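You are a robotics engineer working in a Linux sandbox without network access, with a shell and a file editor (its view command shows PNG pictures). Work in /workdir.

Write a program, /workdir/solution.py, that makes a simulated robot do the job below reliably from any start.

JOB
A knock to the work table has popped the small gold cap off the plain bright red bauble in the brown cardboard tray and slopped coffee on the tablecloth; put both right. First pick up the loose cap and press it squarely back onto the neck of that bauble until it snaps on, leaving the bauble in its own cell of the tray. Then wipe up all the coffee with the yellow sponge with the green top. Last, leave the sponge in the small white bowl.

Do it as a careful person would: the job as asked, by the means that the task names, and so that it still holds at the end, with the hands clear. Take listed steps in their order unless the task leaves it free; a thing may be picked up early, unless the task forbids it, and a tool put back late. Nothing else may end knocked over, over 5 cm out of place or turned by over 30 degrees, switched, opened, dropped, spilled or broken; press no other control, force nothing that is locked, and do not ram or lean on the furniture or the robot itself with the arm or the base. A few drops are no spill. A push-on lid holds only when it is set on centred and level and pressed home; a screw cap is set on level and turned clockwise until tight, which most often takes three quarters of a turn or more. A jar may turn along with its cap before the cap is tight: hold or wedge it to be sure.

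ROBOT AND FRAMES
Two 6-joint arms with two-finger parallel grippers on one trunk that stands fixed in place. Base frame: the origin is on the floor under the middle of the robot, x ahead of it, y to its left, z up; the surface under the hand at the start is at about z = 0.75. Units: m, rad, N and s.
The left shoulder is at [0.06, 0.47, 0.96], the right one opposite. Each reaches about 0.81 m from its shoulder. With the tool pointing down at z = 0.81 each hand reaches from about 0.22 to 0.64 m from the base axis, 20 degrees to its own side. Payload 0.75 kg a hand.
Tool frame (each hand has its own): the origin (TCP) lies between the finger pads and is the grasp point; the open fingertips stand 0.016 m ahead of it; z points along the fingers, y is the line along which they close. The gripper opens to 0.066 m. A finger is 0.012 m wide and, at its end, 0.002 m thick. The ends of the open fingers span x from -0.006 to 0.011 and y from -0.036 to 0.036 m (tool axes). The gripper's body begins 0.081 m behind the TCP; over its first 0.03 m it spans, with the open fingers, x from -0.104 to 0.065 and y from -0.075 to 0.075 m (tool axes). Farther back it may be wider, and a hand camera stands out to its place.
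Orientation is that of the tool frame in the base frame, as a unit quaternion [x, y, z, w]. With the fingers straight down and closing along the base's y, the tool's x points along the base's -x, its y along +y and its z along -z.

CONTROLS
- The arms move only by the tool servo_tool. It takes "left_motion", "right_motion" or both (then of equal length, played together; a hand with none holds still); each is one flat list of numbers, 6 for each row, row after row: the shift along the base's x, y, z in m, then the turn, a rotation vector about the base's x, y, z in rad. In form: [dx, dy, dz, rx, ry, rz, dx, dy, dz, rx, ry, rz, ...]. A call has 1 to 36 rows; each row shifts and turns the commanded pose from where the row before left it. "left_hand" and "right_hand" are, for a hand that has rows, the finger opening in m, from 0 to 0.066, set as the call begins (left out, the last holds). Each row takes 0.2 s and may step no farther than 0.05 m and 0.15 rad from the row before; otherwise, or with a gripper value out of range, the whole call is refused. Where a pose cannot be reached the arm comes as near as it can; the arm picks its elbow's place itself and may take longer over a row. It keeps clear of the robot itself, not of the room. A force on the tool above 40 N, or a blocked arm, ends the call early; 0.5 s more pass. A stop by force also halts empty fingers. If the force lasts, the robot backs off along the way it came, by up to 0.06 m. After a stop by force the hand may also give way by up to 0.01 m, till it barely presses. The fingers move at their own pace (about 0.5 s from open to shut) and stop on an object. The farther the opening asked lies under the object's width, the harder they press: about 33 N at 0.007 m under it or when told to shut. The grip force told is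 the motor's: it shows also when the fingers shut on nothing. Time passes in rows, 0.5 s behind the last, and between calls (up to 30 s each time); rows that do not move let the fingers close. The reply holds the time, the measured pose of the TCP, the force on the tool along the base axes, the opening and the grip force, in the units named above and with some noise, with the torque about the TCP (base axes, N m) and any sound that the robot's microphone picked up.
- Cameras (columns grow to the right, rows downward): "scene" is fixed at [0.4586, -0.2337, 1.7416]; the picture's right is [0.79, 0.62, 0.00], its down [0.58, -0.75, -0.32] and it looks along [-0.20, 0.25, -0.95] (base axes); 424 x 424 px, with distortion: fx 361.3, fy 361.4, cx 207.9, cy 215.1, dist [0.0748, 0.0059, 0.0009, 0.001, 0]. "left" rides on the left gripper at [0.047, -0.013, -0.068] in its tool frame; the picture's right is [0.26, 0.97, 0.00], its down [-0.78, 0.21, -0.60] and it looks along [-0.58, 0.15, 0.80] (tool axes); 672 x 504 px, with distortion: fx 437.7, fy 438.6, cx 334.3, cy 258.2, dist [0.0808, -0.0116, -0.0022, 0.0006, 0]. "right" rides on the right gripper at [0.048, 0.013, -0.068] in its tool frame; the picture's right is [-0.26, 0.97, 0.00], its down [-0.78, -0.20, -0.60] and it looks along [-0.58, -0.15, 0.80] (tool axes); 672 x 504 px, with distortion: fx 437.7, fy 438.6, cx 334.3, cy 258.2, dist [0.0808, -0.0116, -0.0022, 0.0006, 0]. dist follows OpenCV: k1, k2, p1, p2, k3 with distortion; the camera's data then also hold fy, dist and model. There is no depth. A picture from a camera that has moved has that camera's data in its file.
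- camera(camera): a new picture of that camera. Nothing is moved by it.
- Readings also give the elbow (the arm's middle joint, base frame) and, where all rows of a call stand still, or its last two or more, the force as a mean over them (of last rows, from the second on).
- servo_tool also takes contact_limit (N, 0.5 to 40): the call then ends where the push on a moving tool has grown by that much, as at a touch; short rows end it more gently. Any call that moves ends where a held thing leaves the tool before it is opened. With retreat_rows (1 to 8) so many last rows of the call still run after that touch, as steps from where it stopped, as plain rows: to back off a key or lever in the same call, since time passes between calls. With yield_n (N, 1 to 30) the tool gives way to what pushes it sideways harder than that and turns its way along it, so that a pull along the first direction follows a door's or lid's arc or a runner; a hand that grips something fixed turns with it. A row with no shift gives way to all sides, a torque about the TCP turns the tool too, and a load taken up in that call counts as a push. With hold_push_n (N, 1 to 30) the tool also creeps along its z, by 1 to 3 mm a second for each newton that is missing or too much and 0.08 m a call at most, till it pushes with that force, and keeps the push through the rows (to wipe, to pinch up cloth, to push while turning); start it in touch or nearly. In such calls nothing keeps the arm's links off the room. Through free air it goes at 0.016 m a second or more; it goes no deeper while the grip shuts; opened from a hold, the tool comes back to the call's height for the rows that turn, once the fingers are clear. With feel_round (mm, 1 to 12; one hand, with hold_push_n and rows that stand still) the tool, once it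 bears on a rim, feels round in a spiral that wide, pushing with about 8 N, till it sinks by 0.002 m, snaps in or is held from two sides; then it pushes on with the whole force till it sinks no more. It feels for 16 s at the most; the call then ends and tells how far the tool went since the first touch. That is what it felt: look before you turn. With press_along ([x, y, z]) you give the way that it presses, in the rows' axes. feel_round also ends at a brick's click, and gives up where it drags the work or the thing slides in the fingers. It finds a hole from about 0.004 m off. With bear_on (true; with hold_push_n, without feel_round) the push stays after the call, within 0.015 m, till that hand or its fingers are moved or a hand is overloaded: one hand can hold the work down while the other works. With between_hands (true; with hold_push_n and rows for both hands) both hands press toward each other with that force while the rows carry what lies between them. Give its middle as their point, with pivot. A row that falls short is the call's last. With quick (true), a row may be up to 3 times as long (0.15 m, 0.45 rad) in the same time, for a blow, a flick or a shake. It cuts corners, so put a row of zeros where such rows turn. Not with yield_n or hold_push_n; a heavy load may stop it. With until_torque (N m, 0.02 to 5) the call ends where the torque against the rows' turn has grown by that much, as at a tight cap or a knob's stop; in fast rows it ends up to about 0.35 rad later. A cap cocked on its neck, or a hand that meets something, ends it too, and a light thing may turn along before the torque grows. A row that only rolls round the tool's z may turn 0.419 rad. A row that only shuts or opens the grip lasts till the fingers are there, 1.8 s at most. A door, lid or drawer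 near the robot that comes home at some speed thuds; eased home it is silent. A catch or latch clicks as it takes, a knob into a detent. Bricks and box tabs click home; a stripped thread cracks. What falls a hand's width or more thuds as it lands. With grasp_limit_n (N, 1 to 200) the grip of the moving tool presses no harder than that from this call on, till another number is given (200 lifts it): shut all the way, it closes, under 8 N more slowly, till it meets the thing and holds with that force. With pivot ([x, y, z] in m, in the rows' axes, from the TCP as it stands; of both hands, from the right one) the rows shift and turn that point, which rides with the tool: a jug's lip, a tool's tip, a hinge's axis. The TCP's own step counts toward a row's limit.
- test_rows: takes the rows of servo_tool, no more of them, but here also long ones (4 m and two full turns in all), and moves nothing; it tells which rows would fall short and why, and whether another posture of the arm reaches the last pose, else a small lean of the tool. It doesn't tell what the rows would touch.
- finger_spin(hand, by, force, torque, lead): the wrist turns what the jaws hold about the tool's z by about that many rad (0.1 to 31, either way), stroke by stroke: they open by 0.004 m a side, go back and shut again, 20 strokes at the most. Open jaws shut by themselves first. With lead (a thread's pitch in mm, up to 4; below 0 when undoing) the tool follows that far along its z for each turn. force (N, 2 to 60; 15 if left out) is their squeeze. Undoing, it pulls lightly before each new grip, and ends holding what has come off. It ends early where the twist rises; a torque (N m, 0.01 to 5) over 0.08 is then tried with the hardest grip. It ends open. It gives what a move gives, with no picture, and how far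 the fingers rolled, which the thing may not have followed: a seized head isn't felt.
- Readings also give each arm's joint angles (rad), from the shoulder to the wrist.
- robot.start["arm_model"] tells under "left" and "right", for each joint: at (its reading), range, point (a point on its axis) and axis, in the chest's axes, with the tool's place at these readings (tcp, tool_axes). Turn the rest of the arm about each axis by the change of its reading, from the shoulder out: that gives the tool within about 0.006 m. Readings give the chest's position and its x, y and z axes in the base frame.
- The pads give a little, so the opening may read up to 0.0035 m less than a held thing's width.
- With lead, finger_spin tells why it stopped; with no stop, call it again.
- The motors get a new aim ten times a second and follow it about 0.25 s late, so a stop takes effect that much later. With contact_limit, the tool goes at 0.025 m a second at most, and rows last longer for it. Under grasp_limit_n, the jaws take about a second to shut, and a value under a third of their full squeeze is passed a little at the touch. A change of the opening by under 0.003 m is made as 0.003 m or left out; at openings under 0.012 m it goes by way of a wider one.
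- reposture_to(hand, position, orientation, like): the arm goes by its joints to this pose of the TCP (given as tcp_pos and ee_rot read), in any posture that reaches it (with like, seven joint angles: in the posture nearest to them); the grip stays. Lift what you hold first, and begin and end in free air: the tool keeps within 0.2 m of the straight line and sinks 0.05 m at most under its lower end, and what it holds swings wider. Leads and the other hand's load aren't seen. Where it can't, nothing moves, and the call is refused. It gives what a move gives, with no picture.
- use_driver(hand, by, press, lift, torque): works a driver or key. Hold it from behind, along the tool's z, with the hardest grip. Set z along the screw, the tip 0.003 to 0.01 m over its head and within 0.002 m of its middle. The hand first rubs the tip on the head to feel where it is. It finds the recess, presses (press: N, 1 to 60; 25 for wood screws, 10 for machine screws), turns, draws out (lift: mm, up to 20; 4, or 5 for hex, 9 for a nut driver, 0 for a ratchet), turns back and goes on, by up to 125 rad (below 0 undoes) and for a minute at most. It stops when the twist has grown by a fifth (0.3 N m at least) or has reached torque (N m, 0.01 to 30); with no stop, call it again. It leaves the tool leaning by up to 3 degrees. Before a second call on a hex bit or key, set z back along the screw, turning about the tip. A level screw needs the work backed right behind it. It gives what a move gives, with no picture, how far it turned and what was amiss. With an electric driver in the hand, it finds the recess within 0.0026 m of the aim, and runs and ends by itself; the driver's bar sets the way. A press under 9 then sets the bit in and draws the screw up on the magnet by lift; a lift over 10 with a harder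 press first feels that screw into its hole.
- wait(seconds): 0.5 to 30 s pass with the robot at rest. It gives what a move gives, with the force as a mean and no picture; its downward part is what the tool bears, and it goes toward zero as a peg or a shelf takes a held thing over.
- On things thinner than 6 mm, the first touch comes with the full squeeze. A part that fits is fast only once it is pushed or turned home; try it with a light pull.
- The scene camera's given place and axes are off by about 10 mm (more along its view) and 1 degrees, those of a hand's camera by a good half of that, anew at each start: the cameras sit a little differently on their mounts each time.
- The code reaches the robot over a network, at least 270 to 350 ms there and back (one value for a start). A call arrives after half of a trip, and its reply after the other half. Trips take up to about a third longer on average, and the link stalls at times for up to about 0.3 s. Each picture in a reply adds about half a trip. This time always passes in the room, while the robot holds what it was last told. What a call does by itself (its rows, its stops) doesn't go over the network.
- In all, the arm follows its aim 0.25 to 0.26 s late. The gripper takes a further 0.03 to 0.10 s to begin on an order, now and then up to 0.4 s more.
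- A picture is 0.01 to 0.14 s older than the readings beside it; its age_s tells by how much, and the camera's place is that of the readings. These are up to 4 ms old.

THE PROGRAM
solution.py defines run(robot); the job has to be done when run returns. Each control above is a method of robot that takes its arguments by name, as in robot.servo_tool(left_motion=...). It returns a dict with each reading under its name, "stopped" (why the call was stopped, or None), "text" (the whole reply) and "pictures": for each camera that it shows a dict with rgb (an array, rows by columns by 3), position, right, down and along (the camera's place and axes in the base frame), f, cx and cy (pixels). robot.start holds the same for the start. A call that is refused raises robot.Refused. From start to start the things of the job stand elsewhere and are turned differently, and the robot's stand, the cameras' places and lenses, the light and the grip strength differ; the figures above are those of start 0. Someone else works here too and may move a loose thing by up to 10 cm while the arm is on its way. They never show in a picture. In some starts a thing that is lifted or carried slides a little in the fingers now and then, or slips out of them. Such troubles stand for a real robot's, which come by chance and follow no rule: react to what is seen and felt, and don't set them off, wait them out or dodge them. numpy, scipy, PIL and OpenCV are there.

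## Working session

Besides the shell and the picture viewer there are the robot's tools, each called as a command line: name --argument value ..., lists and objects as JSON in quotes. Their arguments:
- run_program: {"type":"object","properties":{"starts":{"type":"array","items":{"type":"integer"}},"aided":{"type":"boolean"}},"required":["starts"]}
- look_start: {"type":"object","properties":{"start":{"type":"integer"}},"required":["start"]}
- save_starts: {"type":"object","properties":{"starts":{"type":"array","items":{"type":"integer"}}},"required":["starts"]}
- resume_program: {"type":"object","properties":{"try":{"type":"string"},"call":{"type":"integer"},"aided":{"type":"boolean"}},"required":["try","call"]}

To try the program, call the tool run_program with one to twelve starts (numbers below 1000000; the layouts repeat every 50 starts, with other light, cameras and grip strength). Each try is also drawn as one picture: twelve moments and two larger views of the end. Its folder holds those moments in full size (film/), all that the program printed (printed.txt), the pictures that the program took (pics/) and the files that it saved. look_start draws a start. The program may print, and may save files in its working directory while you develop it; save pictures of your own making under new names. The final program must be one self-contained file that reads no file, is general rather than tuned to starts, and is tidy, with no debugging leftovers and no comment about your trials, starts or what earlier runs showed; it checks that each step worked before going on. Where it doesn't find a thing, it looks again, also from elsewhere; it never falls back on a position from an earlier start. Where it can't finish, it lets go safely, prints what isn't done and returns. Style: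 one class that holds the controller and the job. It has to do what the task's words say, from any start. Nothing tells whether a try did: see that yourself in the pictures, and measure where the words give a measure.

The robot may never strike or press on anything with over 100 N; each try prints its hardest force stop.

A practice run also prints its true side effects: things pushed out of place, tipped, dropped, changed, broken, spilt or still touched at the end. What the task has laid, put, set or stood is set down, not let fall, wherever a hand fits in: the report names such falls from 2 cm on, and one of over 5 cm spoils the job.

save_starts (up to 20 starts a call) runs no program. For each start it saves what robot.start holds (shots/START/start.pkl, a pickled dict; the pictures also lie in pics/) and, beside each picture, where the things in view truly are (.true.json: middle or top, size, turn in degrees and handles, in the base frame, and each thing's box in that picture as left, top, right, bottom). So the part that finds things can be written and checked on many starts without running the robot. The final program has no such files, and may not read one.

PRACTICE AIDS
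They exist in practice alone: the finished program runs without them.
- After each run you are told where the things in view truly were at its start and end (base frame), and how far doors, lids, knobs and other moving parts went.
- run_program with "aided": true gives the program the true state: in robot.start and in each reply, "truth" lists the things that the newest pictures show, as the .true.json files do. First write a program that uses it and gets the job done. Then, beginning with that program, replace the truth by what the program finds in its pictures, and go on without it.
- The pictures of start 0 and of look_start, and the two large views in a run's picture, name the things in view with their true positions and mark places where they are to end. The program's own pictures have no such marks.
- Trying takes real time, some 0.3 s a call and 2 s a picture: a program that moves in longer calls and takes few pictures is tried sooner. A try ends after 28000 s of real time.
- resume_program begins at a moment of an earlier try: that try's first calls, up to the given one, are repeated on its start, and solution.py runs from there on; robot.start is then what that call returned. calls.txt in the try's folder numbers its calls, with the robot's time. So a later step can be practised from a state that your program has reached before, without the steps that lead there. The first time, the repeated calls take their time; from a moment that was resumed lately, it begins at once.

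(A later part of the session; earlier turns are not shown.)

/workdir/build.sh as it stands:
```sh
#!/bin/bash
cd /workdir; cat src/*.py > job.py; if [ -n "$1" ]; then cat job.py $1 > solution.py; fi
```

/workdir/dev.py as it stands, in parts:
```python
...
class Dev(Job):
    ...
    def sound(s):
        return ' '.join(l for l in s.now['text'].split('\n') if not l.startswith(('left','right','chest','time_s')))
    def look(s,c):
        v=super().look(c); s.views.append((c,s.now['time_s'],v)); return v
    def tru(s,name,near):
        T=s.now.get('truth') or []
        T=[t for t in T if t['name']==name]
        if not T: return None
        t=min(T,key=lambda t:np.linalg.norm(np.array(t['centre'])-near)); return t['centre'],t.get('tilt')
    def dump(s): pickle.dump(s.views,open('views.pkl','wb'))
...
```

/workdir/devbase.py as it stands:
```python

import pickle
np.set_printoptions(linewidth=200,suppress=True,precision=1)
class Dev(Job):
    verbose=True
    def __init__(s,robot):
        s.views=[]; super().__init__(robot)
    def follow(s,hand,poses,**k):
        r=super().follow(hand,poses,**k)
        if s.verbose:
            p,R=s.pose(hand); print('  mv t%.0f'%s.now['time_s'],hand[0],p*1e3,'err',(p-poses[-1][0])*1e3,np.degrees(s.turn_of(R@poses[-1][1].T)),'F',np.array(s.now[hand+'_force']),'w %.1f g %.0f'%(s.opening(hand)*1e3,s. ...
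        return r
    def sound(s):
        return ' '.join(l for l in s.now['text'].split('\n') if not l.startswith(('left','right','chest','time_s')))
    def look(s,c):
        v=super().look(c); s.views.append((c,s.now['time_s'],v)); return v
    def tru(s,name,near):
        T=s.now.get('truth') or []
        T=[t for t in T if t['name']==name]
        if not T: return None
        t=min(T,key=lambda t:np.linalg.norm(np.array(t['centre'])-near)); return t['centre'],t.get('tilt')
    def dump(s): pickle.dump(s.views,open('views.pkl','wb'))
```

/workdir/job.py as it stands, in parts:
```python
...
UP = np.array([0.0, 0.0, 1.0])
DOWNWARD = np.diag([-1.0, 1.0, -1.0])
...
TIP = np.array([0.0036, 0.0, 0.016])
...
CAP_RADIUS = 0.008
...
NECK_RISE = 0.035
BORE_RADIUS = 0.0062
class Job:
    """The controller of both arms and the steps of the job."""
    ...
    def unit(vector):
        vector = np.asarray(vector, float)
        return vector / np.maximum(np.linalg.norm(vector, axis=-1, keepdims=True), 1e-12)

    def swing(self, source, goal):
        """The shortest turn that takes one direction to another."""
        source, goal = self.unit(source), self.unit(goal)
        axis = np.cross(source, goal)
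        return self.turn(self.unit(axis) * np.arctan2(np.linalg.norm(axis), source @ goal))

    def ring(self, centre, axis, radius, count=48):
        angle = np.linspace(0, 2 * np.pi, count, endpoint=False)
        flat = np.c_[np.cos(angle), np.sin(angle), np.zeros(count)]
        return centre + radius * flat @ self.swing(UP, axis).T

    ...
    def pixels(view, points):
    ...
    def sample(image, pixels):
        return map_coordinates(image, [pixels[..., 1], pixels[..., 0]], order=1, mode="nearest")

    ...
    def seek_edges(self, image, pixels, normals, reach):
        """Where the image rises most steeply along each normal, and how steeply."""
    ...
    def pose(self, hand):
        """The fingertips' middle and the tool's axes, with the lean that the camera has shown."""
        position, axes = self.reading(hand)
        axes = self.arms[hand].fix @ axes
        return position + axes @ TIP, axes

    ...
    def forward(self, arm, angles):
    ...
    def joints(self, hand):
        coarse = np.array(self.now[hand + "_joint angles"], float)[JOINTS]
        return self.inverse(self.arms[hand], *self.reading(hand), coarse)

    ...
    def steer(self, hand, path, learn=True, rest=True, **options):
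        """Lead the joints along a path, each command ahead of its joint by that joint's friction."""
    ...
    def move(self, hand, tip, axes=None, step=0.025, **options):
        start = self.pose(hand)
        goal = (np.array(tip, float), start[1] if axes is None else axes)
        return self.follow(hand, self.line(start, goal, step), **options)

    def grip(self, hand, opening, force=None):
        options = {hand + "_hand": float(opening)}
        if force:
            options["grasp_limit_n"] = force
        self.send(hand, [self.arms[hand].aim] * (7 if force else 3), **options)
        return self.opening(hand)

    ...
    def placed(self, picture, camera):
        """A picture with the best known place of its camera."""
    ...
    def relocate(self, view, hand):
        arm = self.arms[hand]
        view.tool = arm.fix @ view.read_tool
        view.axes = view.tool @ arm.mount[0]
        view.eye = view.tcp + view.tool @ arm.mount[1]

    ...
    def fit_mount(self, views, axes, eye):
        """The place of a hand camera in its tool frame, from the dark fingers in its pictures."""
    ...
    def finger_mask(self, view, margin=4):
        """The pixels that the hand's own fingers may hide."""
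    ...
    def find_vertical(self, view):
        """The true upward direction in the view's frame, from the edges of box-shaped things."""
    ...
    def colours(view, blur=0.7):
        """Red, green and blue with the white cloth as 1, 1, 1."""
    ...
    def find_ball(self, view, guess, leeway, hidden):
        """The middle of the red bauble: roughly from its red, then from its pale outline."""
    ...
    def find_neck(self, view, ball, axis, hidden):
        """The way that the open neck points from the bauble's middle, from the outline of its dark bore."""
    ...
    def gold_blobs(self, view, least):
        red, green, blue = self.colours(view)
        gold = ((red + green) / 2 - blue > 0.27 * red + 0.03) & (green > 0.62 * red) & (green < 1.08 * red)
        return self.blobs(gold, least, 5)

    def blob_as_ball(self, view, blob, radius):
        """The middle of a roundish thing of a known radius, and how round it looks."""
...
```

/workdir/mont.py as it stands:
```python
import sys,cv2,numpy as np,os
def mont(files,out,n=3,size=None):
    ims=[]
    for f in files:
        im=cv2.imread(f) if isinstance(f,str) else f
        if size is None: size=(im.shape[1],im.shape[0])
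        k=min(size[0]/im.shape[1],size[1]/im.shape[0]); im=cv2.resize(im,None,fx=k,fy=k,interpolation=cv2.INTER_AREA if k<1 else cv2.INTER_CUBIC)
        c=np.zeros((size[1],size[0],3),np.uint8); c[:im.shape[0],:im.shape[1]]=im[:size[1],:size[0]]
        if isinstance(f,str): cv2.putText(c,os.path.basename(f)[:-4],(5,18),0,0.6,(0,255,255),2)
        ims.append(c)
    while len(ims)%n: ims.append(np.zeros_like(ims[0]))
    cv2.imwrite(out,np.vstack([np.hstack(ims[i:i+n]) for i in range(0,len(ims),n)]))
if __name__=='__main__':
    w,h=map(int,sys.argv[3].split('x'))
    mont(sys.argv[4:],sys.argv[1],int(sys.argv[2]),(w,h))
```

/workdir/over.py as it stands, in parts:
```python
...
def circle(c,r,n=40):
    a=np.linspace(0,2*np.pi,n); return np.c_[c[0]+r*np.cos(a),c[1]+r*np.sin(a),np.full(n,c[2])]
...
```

View /workdir/tmp/a.png

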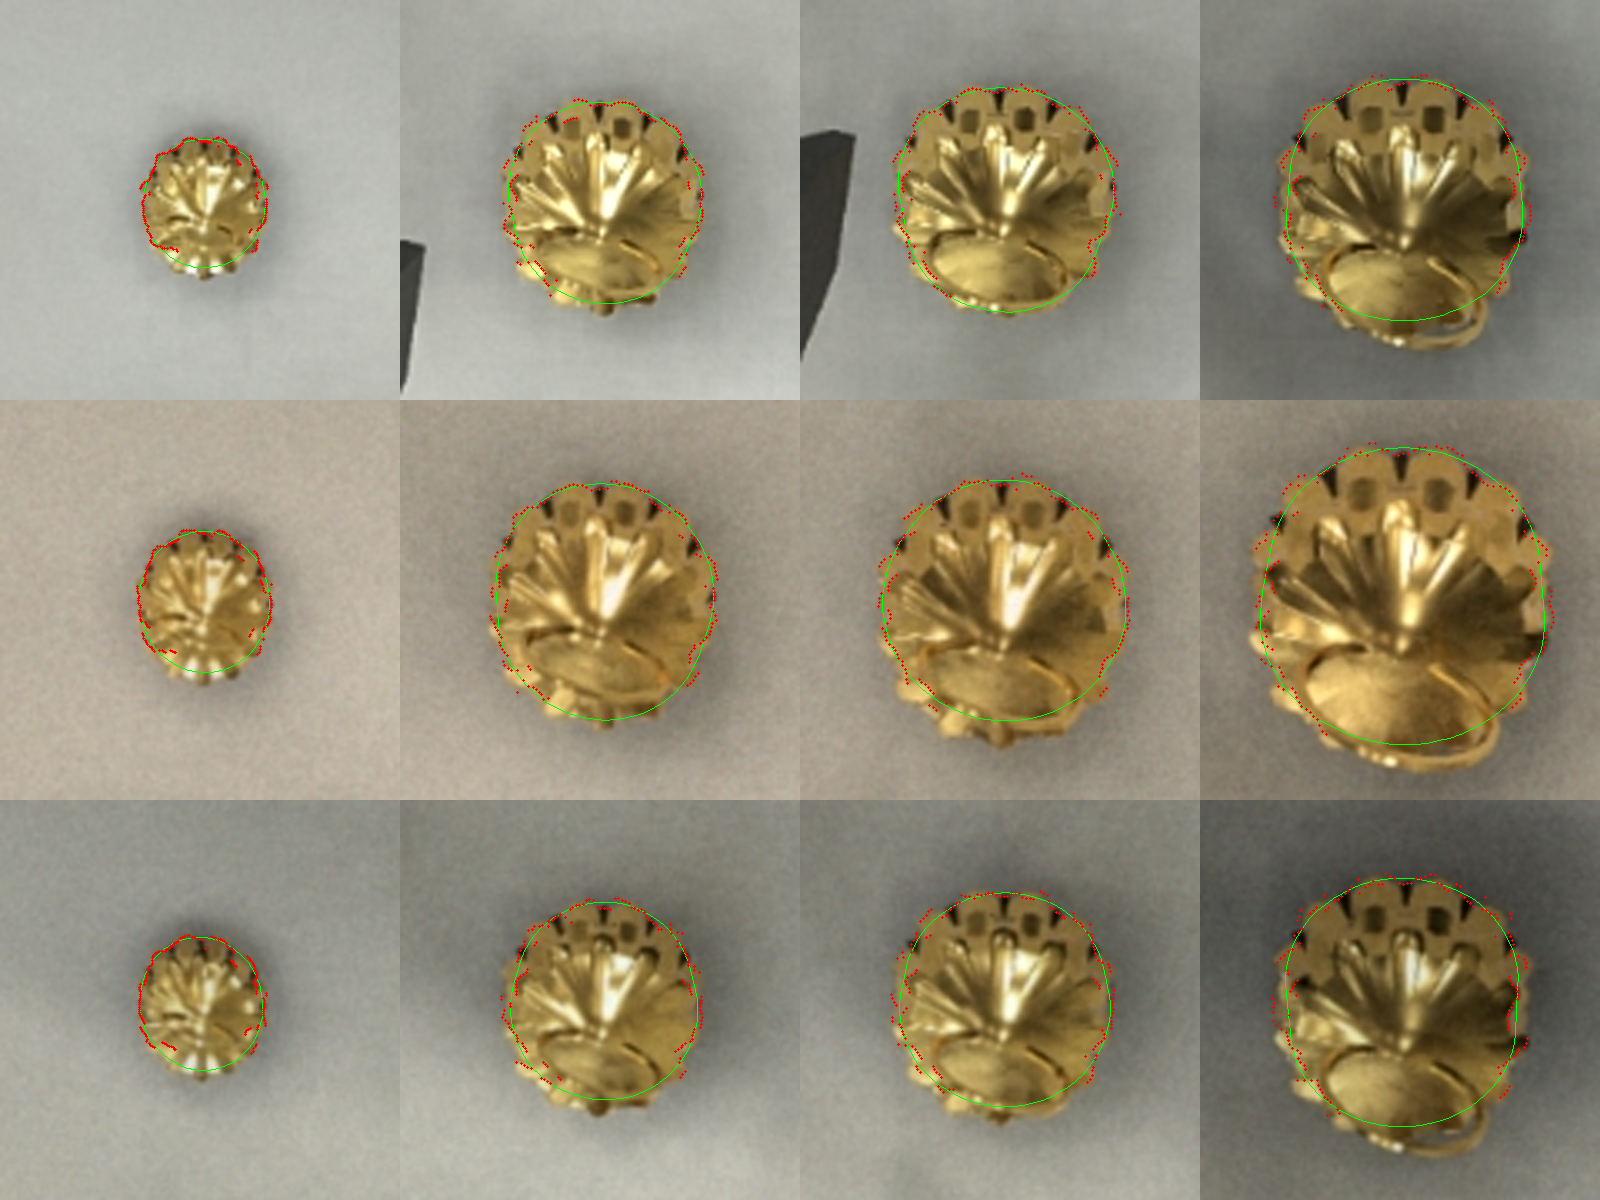

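```bash
cd /workdir; cat > src/32_held.py <<'E'
    def cap_mask(self, view, held):
        """The pixels that the cap in the fingers may hide."""
        foot = view.tcp + view.tool @ (TIP + held)
        points = np.vstack([self.ring(foot + rise * UP, UP, CAP_RADIUS + 0.001) for rise in (0, 0.012)])
        mask = np.zeros(view.rgb.shape[:2], np.uint8)
        cv2.fillConvexPoly(mask, cv2.convexHull(np.round(self.pixels(view, points)).astype(np.int32)), 1)
        return mask > 0

    def find_held(self, view, held, way):
        """The middle of the cap's foot in the tool frame, from its near edge against the red bauble.

        One picture can't tell a shift along the line of sight, so the cap is sought along one way.
        """
        red, green, _ = self.colours(view, 0.6)
        redness = np.clip((red - green) / (red + green + 0.04), 0.15, 0.5)
        free = 1.0 - self.finger_mask(view, 2)
        angle = np.linspace(-1.0, 1.0, 60)
        spokes = np.c_[np.cos(angle), np.sin(angle), np.zeros(len(angle))]

        def arc(shift, radius=CAP_RADIUS):
            points = TIP + held + np.multiply.outer(shift, way)[..., None, :] + radius * spokes
            return self.pixels(view, view.tcp + points @ view.tool.T)

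        shifts = np.arange(-0.008, 0.008, 0.0002)
        inner, outer = arc(shifts, CAP_RADIUS - 0.0008), arc(shifts, CAP_RADIUS + 0.0008)
        rise = (self.sample(redness, outer) - self.sample(redness, inner)) * self.sample(free, outer)
        shift = shifts[rise.sum(1).argmax()]
        for _ in range(2):
            normals = self.unit(arc(shift, CAP_RADIUS + 0.0005) - arc(shift))
            spots, steep = self.seek_edges(redness, arc(shift), normals, 4.5)
            keep = (steep > 0.05) & (self.sample(free, spots + 3 * normals) == 1)
            if keep.sum() < 20:
                return None
            shift = least_squares(lambda x: np.sum((arc(x[0]) - spots) * normals, axis=1)[keep], [shift],
                                  loss="soft_l1", f_scale=2.0, x_scale=0.001).x[0]
        return held + shift * np.asarray(way)

E
cat > devcap.py <<'E'
STIFF=np.array([120,200,260,40,37,40.])
def pick(J,robot,force=25,zt=.002):
    h='left'; arm=J.arms[h]
    red=np.array(robot.start['truth'][0]['centre'])-[0,0,.002]; cap=red+[-.084,-.258,-.034]
    J.verbose=False
    J.move('right',[.25,-.5,1.03],DOWNWARD)
    v0=J.placed(robot.start['pictures'][h],h)
    J.move(h,cap+[-.01,0,.13],DOWNWARD); v=J.look(h)
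    arm.mount=J.fit_mount([v0,v],*arm.given_mount)[:2]; J.relocate(v,h)
    r=J.find_vertical(v); arm.fix=J.swing(r.up,UP)@arm.fix; J.relocate(v,h)
    def findcap(v):
        c=min((J.blob_as_ball(v,b,.008) for b in J.gold_blobs(v,200)),key=lambda c:np.linalg.norm(c[0]-cap))[0]
        d=c-v.eye; p=v.eye+d*(cap[2]+.004-v.eye[2])/d[2]; return p-[0,0,.004]
    cap=findcap(v)
    J.move(h,cap+[0,0,.04],DOWNWARD,left_hand=.04); v2=J.look(h)
    m=J.fit_mount([v0,v,v2],*arm.given_mount); arm.mount=m[:2]; J.relocate(v2,h); cap=findcap(v2)
    J.move(h,cap+[0,0,.025],DOWNWARD)
    J.move(h,cap+[0,0,.012],DOWNWARD); cap=findcap(J.look(h))
    for k in range(6):
        J.move(h,cap+[0,0,zt],DOWNWARD)
        if np.linalg.norm(J.pose(h)[0]-cap-[0,0,zt])<.0012: break
    w=J.grip(h,0,force)
    p,R=J.pose(h); held=R.T@(cap-p); held[1]=0; print('grip',w,J.now['left_grip_force'],'held',held*1e3)
    J.move(h,cap+[0,0,.12],DOWNWARD)
    J.move(h,red+[0,0,.09],DOWNWARD)
    return red,held
E
cat devbase.py devcap.py > dev.py; cat >> dev.py <<'E'
def run(robot):
    J=Dev(robot); h='left'; arm=J.arms[h]; rng=np.random.default_rng(1); log=[]
    try:
        red,held=pick(J,robot); X=np.array([1.,0,0])
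        def see():
            v=J.look(h); hid=J.finger_mask(v)|J.cap_mask(v,held)
            b=J.find_ball(v,red,.02,hid); return v,b,hid
        v,b,hid=see(); r=J.find_vertical(v); arm.fix=J.swing(r.up,UP)@arm.fix; J.relocate(v,h)
        J.move(h,b.centre+[0,0,.068],DOWNWARD)
        v,b,hid=see(); axis=J.find_neck(v,b.centre,UP,hid).axis; print('axis',np.degrees(axis[:2]))
        for gap in (.012,.02,.008,.004): J.move(h,b.centre+axis*NECK_RISE+[0,0,gap]-DOWNWARD@held,DOWNWARD)
        v,b,hid=see(); held=J.find_held(v,held,X); print('held',held*1e3); ball0=b.centre
        def foot(q):
            p,R,Jm=J.forward(arm,q); o=arm.fix@R@(TIP+held)
            return p+o, Jm[:3]+np.cross(Jm[3:].T,o).T
        for k in range(12):
            mouth=b.centre+axis*NECK_RISE; aim=mouth+np.r_[rng.normal(size=2)*.0004*(k>0),0]
            for i in range(8):
                q=J.joints(h); f,Jm=foot(q); land=f+Jm[:,1]*(aim[2]-f[2])/Jm[2,1]
                A=Jm[:2,[0,4]]-np.outer(Jm[:2,1],Jm[2,[0,4]])/Jm[2,1]
                d=np.zeros(6); d[[0,4]]=np.linalg.solve(A,(aim-land)[:2]); size=np.abs(d)*np.linalg.norm(Jm,axis=0)
                gap=f[2]-aim[2]
                if size.max()>.002 or not .001<gap<.006: J.move(h,aim-Jm[:,1]/-Jm[2,1]*.003-DOWNWARD@held,DOWNWARD); continue
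                d[size<.0003]=0
                if not d.any(): break
                J.steer(h,[q+d/2,q+d])
            q=J.joints(h); f,Jm=foot(q); d=np.zeros(6); d[1]=(aim[2]-.003-f[2])/Jm[2,1]
            J.steer(h,[q+d*s for s in (.25,.5,.75,1)],learn=False); F=J.now['left_force']; snd=J.sound()
            v,b,hid=see(); held=J.find_held(v,held,X); f=v.tcp+v.tool@(TIP+held)
            print(k,i,'aim',(aim-mouth)[:2]*1e3,'got',(f-mouth)*1e3,'ball',(b.centre-ball0)*1e3,'held',held*1e3,'F',F[2],snd,J.tru('bauble cap',red+[0,0,.04]),J.tru('plain bauble',red))
            if f[2]-mouth[2]<-.002: print('sunk?')
            q=J.joints(h); f,Jm=foot(q); d[1]=(aim[2]+.003-f[2])/Jm[2,1]
            J.steer(h,[q+d*s for s in (.33,.67,1)],learn=False)
            v,b,hid=see()
    finally: J.dump()
E
./build.sh dev.py
```

```text
(no output)
```

run_program --starts '[3,0]' --aided true

```text
start 3: the program ran to its end; ended at 197 s after 108 calls; force stops 0; side effects: plain bauble/cap is still touched; sponge was laid on the spill, not wiped over it; picture: runs/013_start3/film.png
truly, at the start (base frame, m): plain bauble middle [0.374, 0.278, 0.786], turned -90.0 degrees; sponge middle [0.33, -0.394, 0.766]; weighing bowl middle [0.463, -0.268, 0.774], turned -166.0 degrees; bauble cap middle [0.374, 0.062, 0.823], turned -90.0 degrees; bauble cap middle [0.374, 0.134, 0.823], turned -90.0 degrees; bauble cap middle [0.374, 0.206, 0.823], turned -90.0 degrees; plain bauble middle [0.374, 0.062, 0.786], turned -90.0 degrees; plain bauble middle [0.374, 0.134, 0.786], turned -90.0 degrees; bauble cap middle [0.446, 0.134, 0.823], turned -90.0 degrees; bauble cap middle [0.29, 0.02, 0.759], turned -90.0 degrees; plain bauble middle [0.374, 0.206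, 0.786], turned -90.0 degrees; bauble cap middle [0.446, 0.206, 0.823], turned -90.0 degrees; plain bauble middle [0.446, 0.134, 0.786], turned -90.0 degrees; bauble tray middle [0.41, 0.17, 0.764], turned -90.0 degrees; plain bauble middle [0.446, 0.206, 0.786], turned -90.0 degrees; bauble cap middle [0.446, 0.278, 0.823], turned -90.0 degrees
truly, at the end (base frame, m): plain bauble middle [0.375, 0.277, 0.786], turned -90.0 degrees; sponge middle [0.33, -0.394, 0.766]; weighing bowl middle [0.463, -0.268, 0.774], turned -166.0 degrees; bauble cap middle [0.382, 0.276, 0.832], turned -91.0 degrees; bauble cap middle [0.446, 0.278, 0.823], turned -90.0 degrees; bauble cap middle [0.374, 0.206, 0.823], turned -90.0 degrees; plain bauble middle [0.446, 0.278, 0.786], turned -90.0 degrees; plain bauble middle [0.374, 0.206, 0.786], turned -90.0 degrees; bauble cap middle [0.446, 0.206, 0.823], turned -90.0 degrees; plain bauble middle [0.446, 0.206, 0.786], turned -90.0 degrees; bauble tray middle [0.41, 0.17, 0.764], turned -90.0 degrees; bauble cap middle [0.374, 0.134, 0.823], turned -90.0 degrees; plain bauble middle [0.374, 0.134, 0.786], turned -90.0 degrees; bauble cap middle [0.446, 0.134, 0.823], turned -90.0 degrees; plain bauble middle [0.446, 0.134, 0.786], turned -90.0 degrees; clear acrylic blank middle [0.545, 0.235, 0.751], turned -90.0 degrees
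truly, parts that move: turntable switch slides from 0 (shut) to 14 (open) mm: 0 at the start, 0 to 0 on the way, 0 at the end
grip 0.015 23.9 held [-1.   0.   1.9]
axis [ 0.3 -0.3]
held [0.6 0.  1.9]
0 2 aim [0. 0.] got [-0.1 -0.2 -0.8] ball [ 0.1 -0.1 -0.1] held [0.6 0.  1.9] F 0.0  ([0.376, 0.278, 0.828], 1) ([0.374, 0.278, 0.786], 0)
1 0 aim [ 0.1 -0.5] got [-0.1 -0.5 -1. ] ball [ 0.1  0.2 -0.3] held [0.6 0.  1.9] F -0.9  ([0.377, 0.277, 0.828], 1) ([0.374, 0.278, 0.786], 0)
2 2 aim [0.4 0.2] got [-0.1 -0.2 -1.1] ball [ 0.2  0.  -0.3] held [0.9 0.  1.9] F -0.6  ([0.377, 0.278, 0.828], 1) ([0.374, 0.278, 0.786], 0)
3 7 aim [-0.2  0.2] got [ 2.9 -0.4 -1. ] ball [ 0.4  0.1 -0.1] held [-1.3  0.   1.9] F -1.9  ([0.378, 0.278, 0.828], 1) ([0.374, 0.278, 0.786], 0)
4 1 aim [0.1 0.1] got [-3.1  0.  -2.1] ball [ 0.3 -0.   0.1] held [0.6 0.  1.9] F -2.0  ([0.374, 0.278, 0.827], 1) ([0.374, 0.278, 0.786], 1)
sunk?
5 6 aim [0.  0.2] got [ 0.  -0.2 -0.7] ball [ 0.6 -0.  -0.3] held [0.6 0.  1.9] F 1.2  ([0.377, 0.277, 0.828], 1) ([0.375, 0.278, 0.786], 1)
6 1 aim [-0.3 -0.1] got [-0.8 -0.5 -1.1] ball [ 0.7  0.  -0.3] held [0.6 0.  1.9] F 1.0  ([0.377, 0.277, 0.828], 2) ([0.375, 0.278, 0.786], 1)
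7 1 aim [-0.2  0.2] got [-0.2 -0.  -1.1] ball [ 0.4 -0.1 -0.3] held [0.6 0.  1.9] F 1.1  ([0.377, 0.277, 0.828], 2) ([0.374, 0.278, 0.786], 1)
8 0 aim [ 0.  -0.1] got [ 0.8 -0.5 -1.3] ball [ 0.8  0.  -0.4] held [0.7 0.  1.9] F 3.9  ([0.378, 0.277, 0.828], 2) ([0.375, 0.278, 0.786], 1)
9 7 aim [-0.3 -0.1] got [-0.5 -1.6 -1. ] ball [ 0.8  0.1 -0.3] held [0.7 0.  1.9] F 1.6  ([0.377, 0.276, 0.828], 3) ([0.375, 0.278, 0.786], 1)
10 1 aim [ 0.  -0.1] got [ 0.5 -1.  -1.2] ball [ 0.7 -0.1 -0.5] held [0.7 0.  1.9] F 0.8  ([0.378, 0.276, 0.828], 4) ([0.375, 0.278, 0.786], 1)
11 7 aim [0.5 0.4] got [ 2.8 -0.2 -1.2] ball [ 0.9 -0.6 -0.3] held [-1.   0.   1.9] F 2.8  ([0.379, 0.277, 0.828], 4) ([0.375, 0.277, 0.786], 2)

start 0: the program crashed; ended at 178 s after 98 calls; force stops 0; side effects: plain bauble/cap is still touched; sponge was laid on the spill, not wiped over it; picture: runs/013_start0/film.png
truly, at the start (base frame, m): plain bauble middle [0.424, 0.328, 0.786], turned -90.0 degrees; sponge middle [0.34, -0.234, 0.766]; weighing bowl middle [0.496, -0.226, 0.774], turned 166.0 degrees; bauble cap middle [0.424, 0.184, 0.823], turned -90.0 degrees; bauble cap middle [0.424, 0.256, 0.823], turned -90.0 degrees; bauble cap middle [0.424, 0.112, 0.823], turned -90.0 degrees; bauble cap middle [0.496, 0.184, 0.823], turned -90.0 degrees; plain bauble middle [0.424, 0.184, 0.786], turned -90.0 degrees; bauble cap middle [0.496, 0.256, 0.823], turned -90.0 degrees; plain bauble middle [0.424, 0.256, 0.786], turned -90.0 degrees; plain bauble middle [0.424, 0.112, 0.786], turned -90.0 degrees; bauble cap middle [0.496, 0.328, 0.823], turned -90.0 degrees; plain bauble middle [0.496, 0.184, 0.786], turned -90.0 degrees; plain bauble middle [0.496, 0.256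, 0.786], turned -90.0 degrees; bauble tray middle [0.46, 0.22, 0.764], turned -90.0 degrees; kitchen scale tare button middle [0.589, -0.105, 0.769], slid to -0.0 (shut 0.0, open 0.002)
truly, at the end (base frame, m): plain bauble middle [0.422, 0.328, 0.786], turned -90.0 degrees; sponge middle [0.34, -0.234, 0.766]; weighing bowl middle [0.496, -0.226, 0.774], turned 166.0 degrees; bauble cap middle [0.424, 0.328, 0.828], turned -90.0 degrees; bauble cap middle [0.496, 0.328, 0.823], turned -90.0 degrees; bauble cap middle [0.424, 0.256, 0.823], turned -90.0 degrees; plain bauble middle [0.496, 0.328, 0.786], turned -90.0 degrees; plain bauble middle [0.424, 0.256, 0.786], turned -90.0 degrees; bauble cap middle [0.496, 0.256, 0.823], turned -90.0 degrees; plain bauble middle [0.496, 0.256, 0.786], turned -90.0 degrees; bauble tray middle [0.46, 0.22, 0.764], turned -90.0 degrees; bauble cap middle [0.424, 0.184, 0.823], turned -90.0 degrees; plain bauble middle [0.424, 0.184, 0.786], turned -90.0 degrees; bauble cap middle [0.496, 0.184, 0.823], turned -90.0 degrees; plain bauble middle [0.496, 0.184, 0.786], turned -90.0 degrees; clear acrylic blank middle [0.595, 0.285, 0.751], turned -90.0 degrees
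truly, parts that move: kitchen scale tare button slides from 0 (shut) to 2 (open) mm: -0 at the start, -0 to -0 on the way, -0 at the end; turntable switch slides from 0 (shut) to 14 (open) mm: 0 at the start, 0 to 0 on the way, 0 at the end
grip 0.015 22.8 held [-0.1  0.   1.4]
axis [ 1.1 -0.4]
held [1.4 0.  1.4]
0 6 aim [0. 0.] got [-0.3 -0.1 -1.8] ball [ 0.   0.3 -0.2] held [1.4 0.  1.4] F -0.9  ([0.426, 0.327, 0.828], 0) ([0.424, 0.328, 0.786], 0)
1 2 aim [ 0.1 -0.5] got [-0.3 -0.6 -1.7] ball [-0.1  0.1  0. ] held [1.4 0.  1.4] F -1.1  ([0.426, 0.327, 0.828], 1) ([0.424, 0.328, 0.786], 0)
2 2 aim [0.4 0.2] got [-0.1  0.3 -1.8] ball [-0.2  0.3 -0.2] held [1.6 0.  1.4] F 0.0  ([0.426, 0.328, 0.828], 0) ([0.424, 0.328, 0.786], 1)
3 1 aim [-0.2  0.2] got [-0.9  0.8 -1.8] ball [-0.2  0.  -0.2] held [1.4 0.  1.4] F -0.8  ([0.425, 0.328, 0.828], 0) ([0.424, 0.328, 0.786], 1)
4 5 aim [0.1 0.1] got [-0.7  0.5 -2. ] ball [-0.8 -0.1 -0.3] held [1.6 0.  1.4] F 0.3  ([0.425, 0.328, 0.828], 0) ([0.423, 0.328, 0.786], 2)
5 4 aim [0.  0.2] got [-0.8  0.2 -2. ] ball [-0.9 -0.2 -0.1] held [1.7 0.  1.4] F -1.9  ([0.424, 0.328, 0.828], 0) ([0.423, 0.328, 0.786], 2)
sunk?
6 2 aim [-0.3 -0.1] got [-0.4 -0.3 -2.2] ball [-0.9 -0.2 -0.2] held [1.7 0.  1.4] F 0.0  ([0.425, 0.327, 0.828], 1) ([0.423, 0.328, 0.786], 2)
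sunk?
7 1 aim [-0.2  0.2] got [ 1.4  0.2 -1.6] ball [-1.  -0.1  0. ] held [-0.1  0.   1.4] F -0.2  ([0.425, 0.328, 0.828], 1) ([0.423, 0.328, 0.786], 3)
8 3 aim [ 0.  -0.1] got [-2.1 -0.2 -2. ] ball [-1.2 -0.1 -0.1] held [1.4 0.  1.4] F -0.4  ([0.423, 0.327, 0.828], 0) ([0.423, 0.328, 0.786], 3)
9 7 aim [-0.3 -0.1] got [-1.  -0.1 -1.9] ball [-1.1 -0.  -0.1] held [1.7 0.  1.4] F -1.7  ([0.424, 0.328, 0.828], 1) ([0.422, 0.328, 0.786], 3)
Traceback (most recent call last):
  File "solution.py", line 615, in run
    print(k,i,'aim',(aim-mouth)[:2]*1e3,'got',(f-mouth)*1e3,'ball',(b.centre-ball0)*1e3,'held',held*1e3,'F',F[2],snd,J.tru('bauble cap',red+[0,0,.04]),J.tru('plain bauble',red))
                                                                    ^^^^^^^^
AttributeError: 'NoneType' object has no attribute 'centre'
```

```bash
cd /workdir; cat > t4.py <<'E'
import pickle,cv2,numpy as np,sys
from job import *
from mont import mont
J=Job.__new__(Job); np.set_printoptions(linewidth=200,suppress=True,precision=2)
ims=[]
for s,held,idx in ((3,[.0006,0,.0019],(3,4,6,12)),(3,[.0006,0,.0019],(13,14,15,28)),(0,[.0014,0,.0014],(4,6,20,26))):
    V=pickle.load(open(f'runs/013_start{s}/views.pkl','rb')); held=np.array(held)
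    for i in idx:
        v=V[i][2]; f=v.tcp+v.tool@(TIP+held); cc=J.pixels(v,f)
        k=400/160; o=cc.astype(int)-80; im=cv2.resize(v.rgb[o[1]:o[1]+160,o[0]:o[0]+160,::-1],(400,400),interpolation=cv2.INTER_CUBIC)
        im=(255*(im/255)**.7).astype(np.uint8)
        dr=lambda P,c: cv2.polylines(im,[((J.pixels(v,P)-o+.5)*k).astype(np.int32)],True,c)
        dr(J.ring(f,UP,.008),(0,255,0))
        b=J.find_ball(v,np.array([.374,.278,.784]) if s==3 else np.array([.424,.328,.784]),.02,J.finger_mask(v)|J.cap_mask(v,held))
        if b: dr(J.ring(b.centre+UP*NECK_RISE,UP,BORE_RADIUS),(255,255,0))
        ims.append(im)
mont(ims,'tmp/a.png',4,(400,400))
E
python3 t4.py
```

```text
(no output)
```

View /workdir/tmp/a.png

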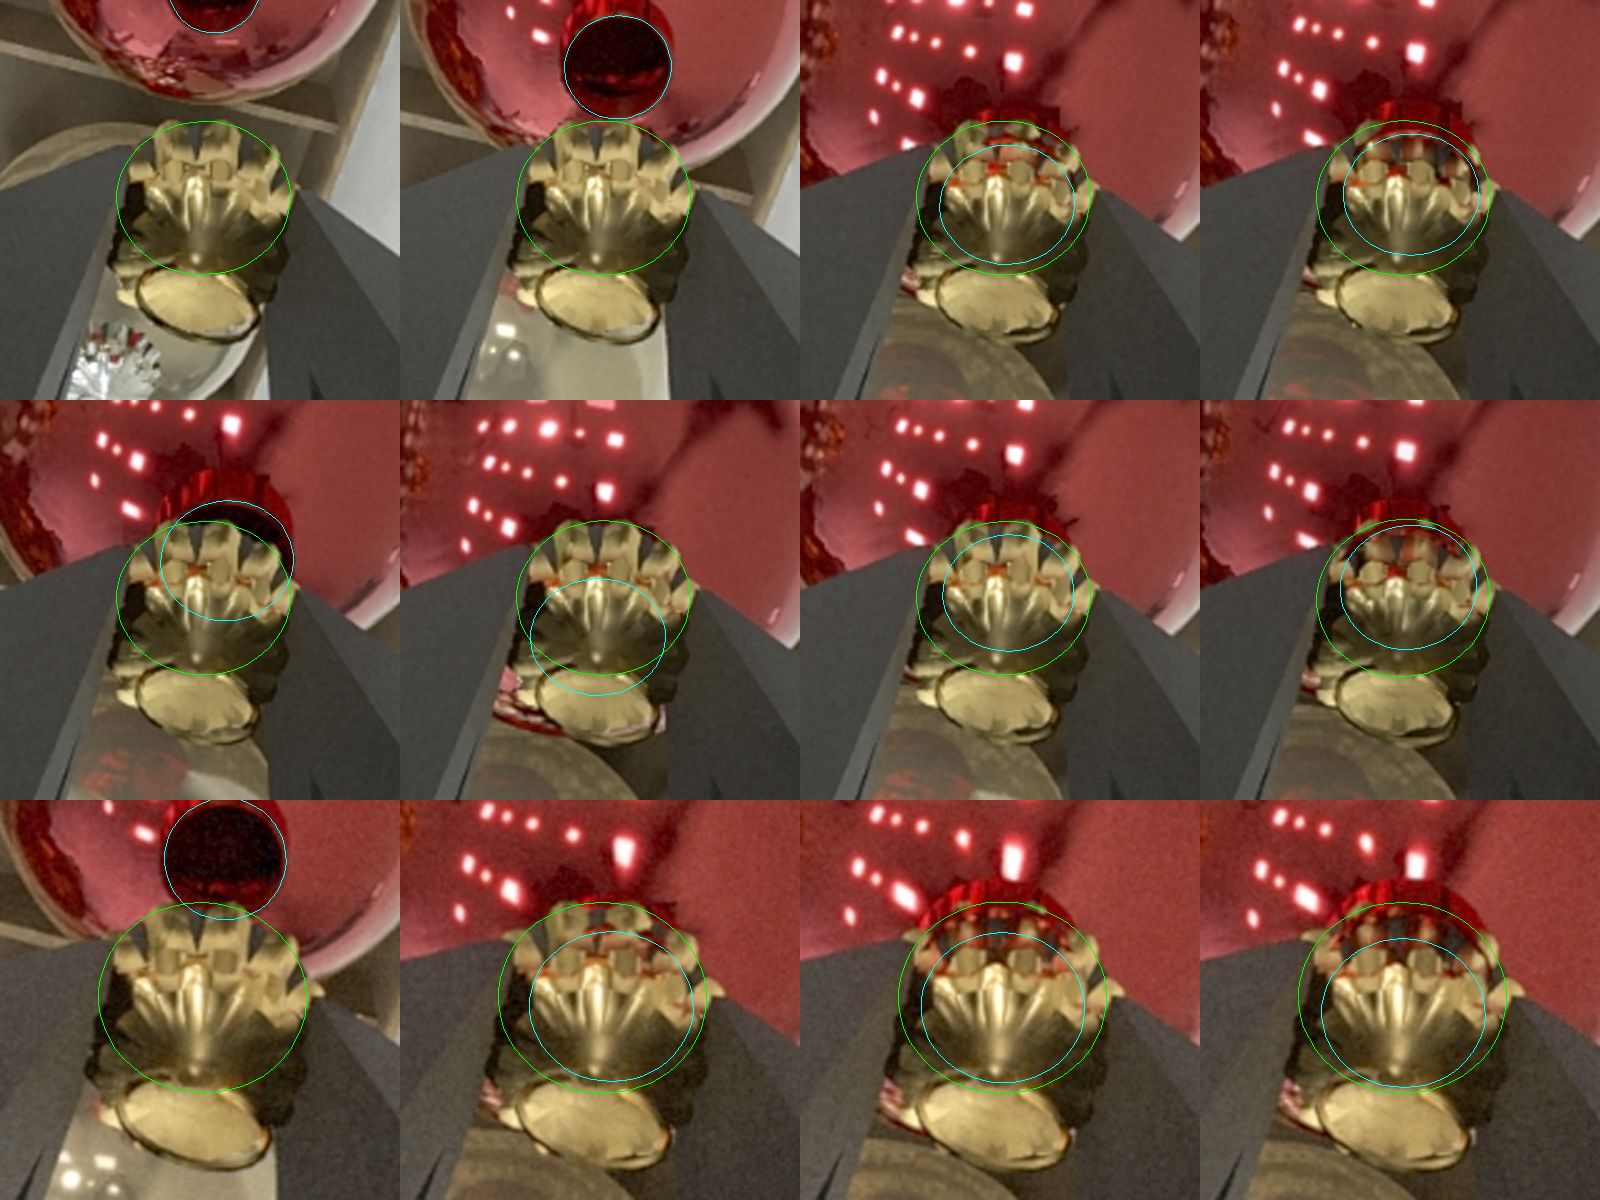

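```bash
cd /workdir; cat > t5.py <<'E'
import pickle,cv2,numpy as np,sys
from job import *
from mont import mont
J=Job.__new__(Job); np.set_printoptions(linewidth=200,suppress=True,precision=2)
def apex(v,top,span):
    g=gaussian_filter(np.log(v.rgb[...,:2].mean(2)+20),.7)
    ang=np.linspace(-1.45,1.45,60); sp=np.c_[np.cos(ang),np.sin(ang),0*ang]
    rad=np.linspace(.0012,.0045,8)
    pts=top+(rad[:,None,None]*(sp+[0,0,.35]))@v.tool.T
    base=J.pixels(v,pts); c=J.pixels(v,top)
    best=None
    for step,n in ((1.,span),(.25,4)):
        sh=step*(np.indices((2*n+1,)*2).reshape(2,-1).T-n)+(0 if best is None else best)
        S=J.sample(g,base+sh[:,None,None])
        D=S[...,2:]-S[...,:-2]
        D=D/np.sqrt((D**2).mean(2,keepdims=True)+1e-3)
        score=(D.mean(1)**2).mean(1)
        best=sh[score.argmax()]
    return c+best,score.max(),base+best
if __name__=='__main__':
  ims=[]
  for run,s,held in (('013',3,[-.001,0,.0019]),('013',0,[0,0,.0014]),('009',3,[0,0,.0026]),('009',1,[0,0,.0026])):
    V=pickle.load(open(f'runs/{run}_start{s}/views.pkl','rb')); held=np.array(held); out=[]
    for i in range(3 if run=='013' else 5,len(V)):
        v=V[i][2]; f=v.tcp+v.tool@(TIP+held)+UP*.010; cc=J.pixels(v,f)
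        a,sc,B=apex(v,f,16); out.append(np.r_[a-cc,sc])
        if i in (5,7,9,12):
            k=400/120; o=cc.astype(int)-60; im=cv2.resize(v.rgb[o[1]:o[1]+120,o[0]:o[0]+120,::-1],(400,400),interpolation=cv2.INTER_CUBIC)
            for p in list(B[-1,::3])+[a]: cv2.circle(im,tuple(((p-o+.5)*k).astype(int)),2,(0,0,255),-1)
            ims.append(im)
    print(np.array(out).T)
  mont(ims,'tmp/a.png',4,(400,400))
E
python3 t5.py
```

```text
[[ -1.25  -1.25  -1.25  -1.75  -1.25  -1.75  -1.25  -1.75  -1.25  -1.75  -1.25  -1.5   -1.5   -1.5   -1.5   -1.75  -1.5   -1.25  -1.5   -1.75  -1.75  -2.5   -2.25  -2.75  -2.75  -3.75  16.  ]
 [ -1.25  -1.25  -1.25  -1.    -1.25  -1.    -1.25  -0.75  -1.25  -1.    -1.25  -0.75  -1.25  -0.75  -1.    -0.5   -0.75  -0.25  -0.5   -0.25  -0.5    0.    -0.25   0.    -0.25   0.5  -14.5 ]
 [  0.66   0.66   0.66   0.69   0.67   0.68   0.64   0.66   0.65   0.67   0.67   0.66   0.66   0.63   0.65   0.61   0.65   0.59   0.59   0.56   0.61   0.53   0.58   0.53   0.61   0.55   0.54]]
[[-1.25 -0.75 -0.75 -1.   -0.75 -1.   -0.75 -1.   -0.75 -1.   -1.   -1.   -0.75 -1.25 -1.   -1.25 -0.75 -1.75 -1.5  -1.25 -0.75 -1.   -0.75 -1.  ]
 [ 1.    0.5   0.75  1.25  0.5   1.    0.75  1.    0.75  1.25  1.    1.25  0.75  1.25  0.75  1.5   1.    1.25  1.    1.    0.75  0.75  0.75  1.  ]
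 [ 0.65  0.7   0.72  0.71  0.72  0.72  0.71  0.7   0.71  0.71  0.71  0.72  0.69  0.72  0.7   0.73  0.72  0.73  0.71  0.72  0.72  0.71  0.72  0.71]]
[[  0.75  -1.     2.75   2.75   3.    -0.5   -0.25   6.75   9.    17.  ]
 [ -5.5   -0.75 -16.75 -16.5  -16.75  -4.75  -5.   -11.5    8.5    2.  ]
 [  0.76   0.73   0.65   0.64   0.64   0.65   0.63   0.53   0.46   0.68]]
[[ -1.75  -2.25  -1.75  -3.25  -3.25  -3.25  -3.75  -3.25  -3.25  15.5    7.   -10.  ]
 [ -5.    -4.75  -0.75  -1.5   -1.5   -1.    -0.75  -1.    -1.5    8.25  17.    12.25]
 [  0.8    0.75   0.63   0.66   0.68   0.68   0.68   0.67   0.68   0.61   0.53   0.69]]
```

View /workdir/tmp/a.png

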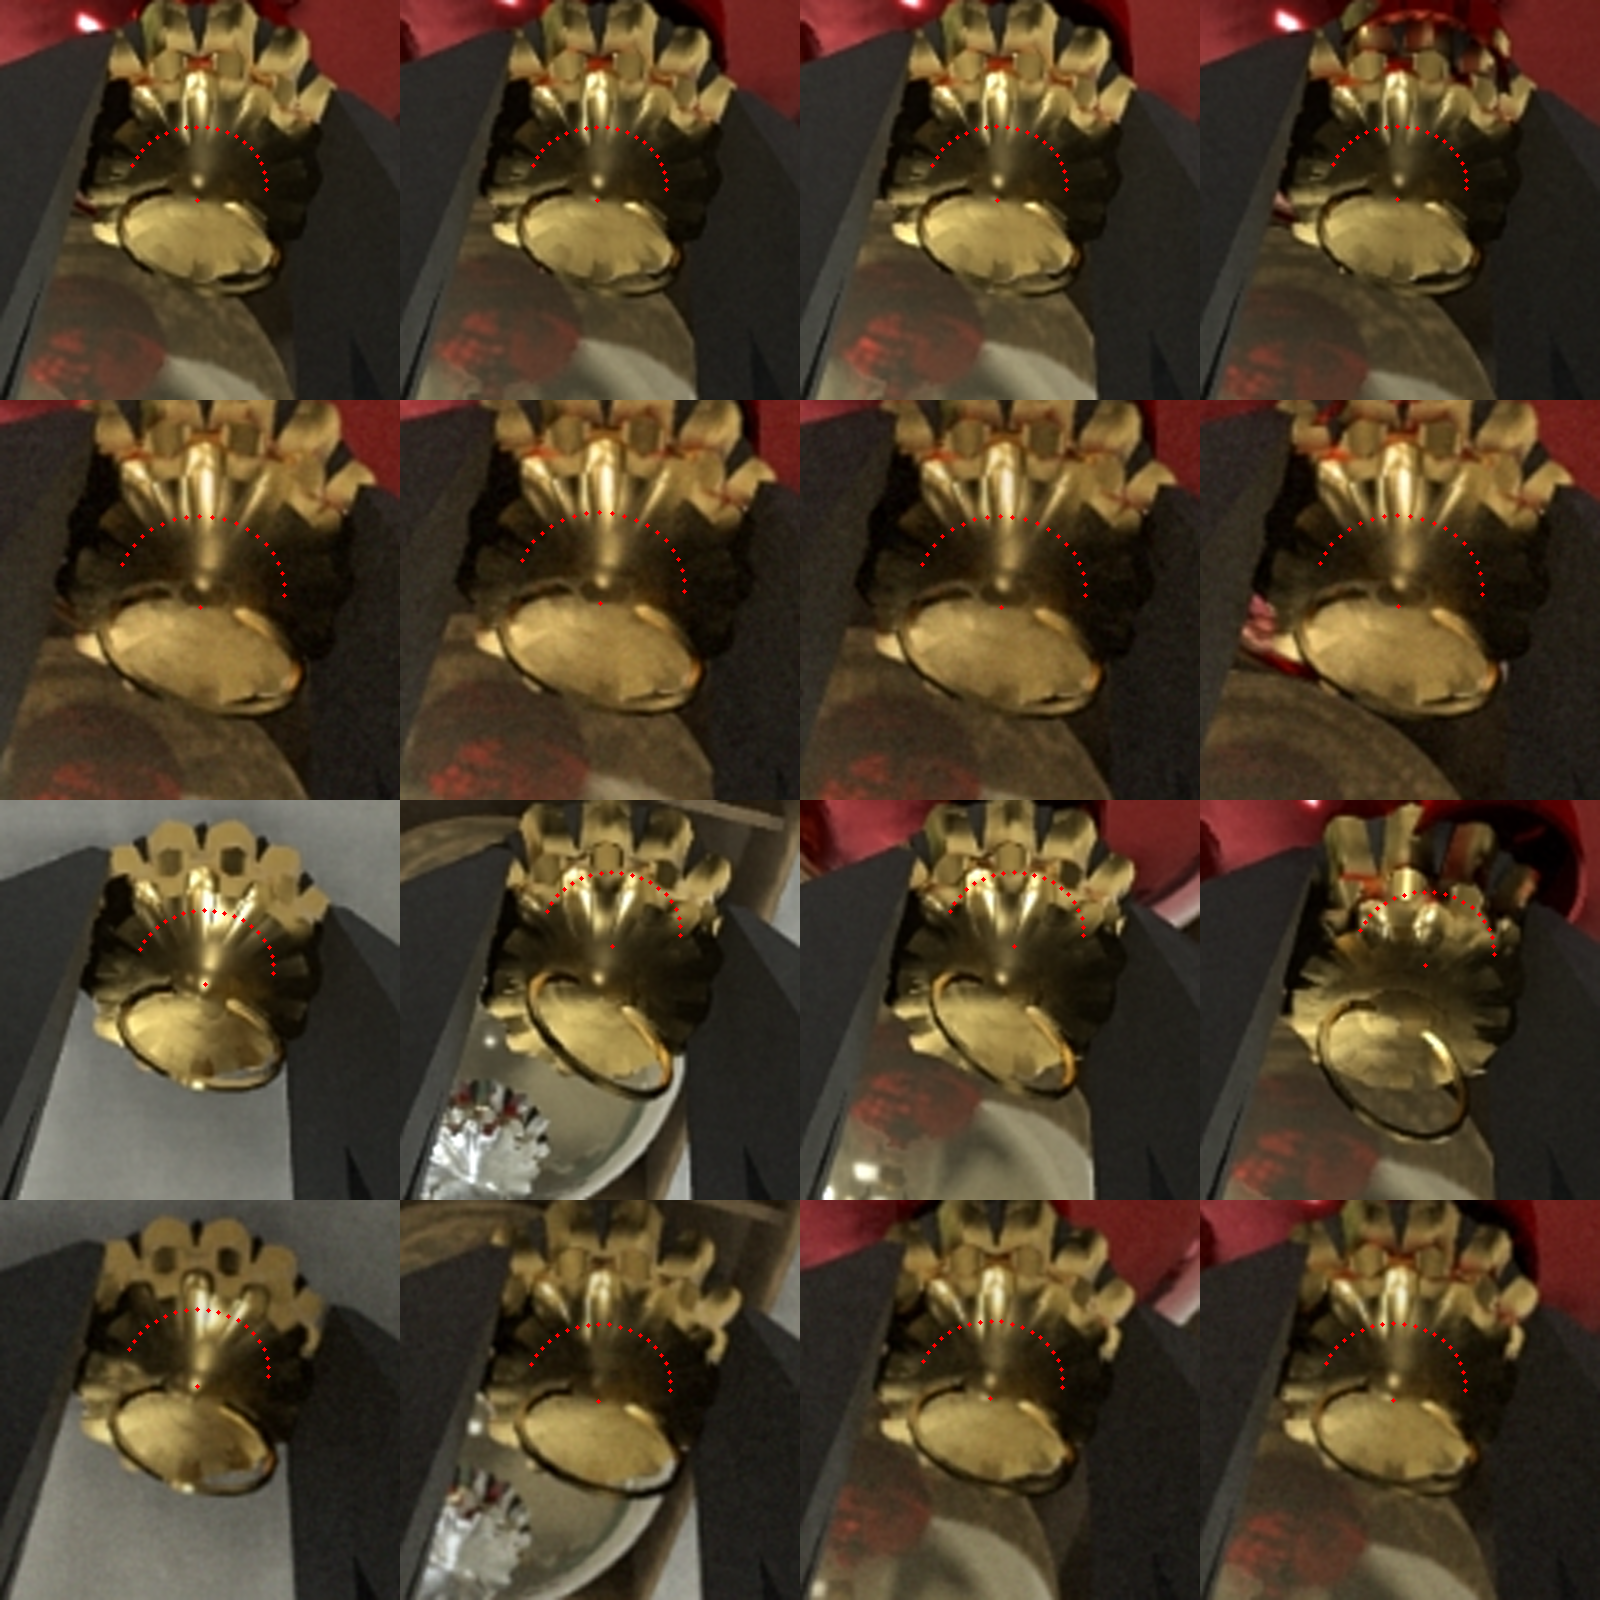

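```bash
cd /workdir
sed -i "s/s.views.append((c,s.now\['time_s'\],v))/v.truth=s.last_truth; s.views.append((c,s.now['time_s'],v))/; s/v=super().look(c);/r=s.robot.camera(camera=c); s.last_truth=r.get('truth'); v=s.placed(r['pictures'][c],c);/" devbase.py; sed -i "s/T=s.now.get('truth') or \[\]/T=getattr(s,'last_truth',None) or []/" devbase.py
cat devbase.py devcap.py > dev.py; cat >> dev.py <<'E'
def run(robot):
    J=Dev(robot); h='left'; arm=J.arms[h]; rng=np.random.default_rng(1); log=[]
    try:
        red,held=pick(J,robot); X=np.array([1.,0,0])
        def see():
            v=J.look(h); hid=J.finger_mask(v)|J.cap_mask(v,held); v.held=held
            b=J.find_ball(v,red,.02,hid); return v,b,hid
        v,b,hid=see(); r=J.find_vertical(v); arm.fix=J.swing(r.up,UP)@arm.fix; J.relocate(v,h)
        J.move(h,b.centre+[0,0,.068],DOWNWARD)
        v,b,hid=see(); axis=J.find_neck(v,b.centre,UP,hid).axis; print('axis',np.degrees(axis[:2]))
        mouth=b.centre+axis*NECK_RISE
        for gap in (.012,.02,.008): J.move(h,mouth+[0,0,gap]-DOWNWARD@held,DOWNWARD)
        for k in range(10):
            J.move(h,mouth+[0,0,.004]+rng.uniform(-1,1,3)*[.002,.002,.001]-DOWNWARD@held,DOWNWARD); see()
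    finally: J.dump()
E
./build.sh dev.py
```

```text
(no output)
```

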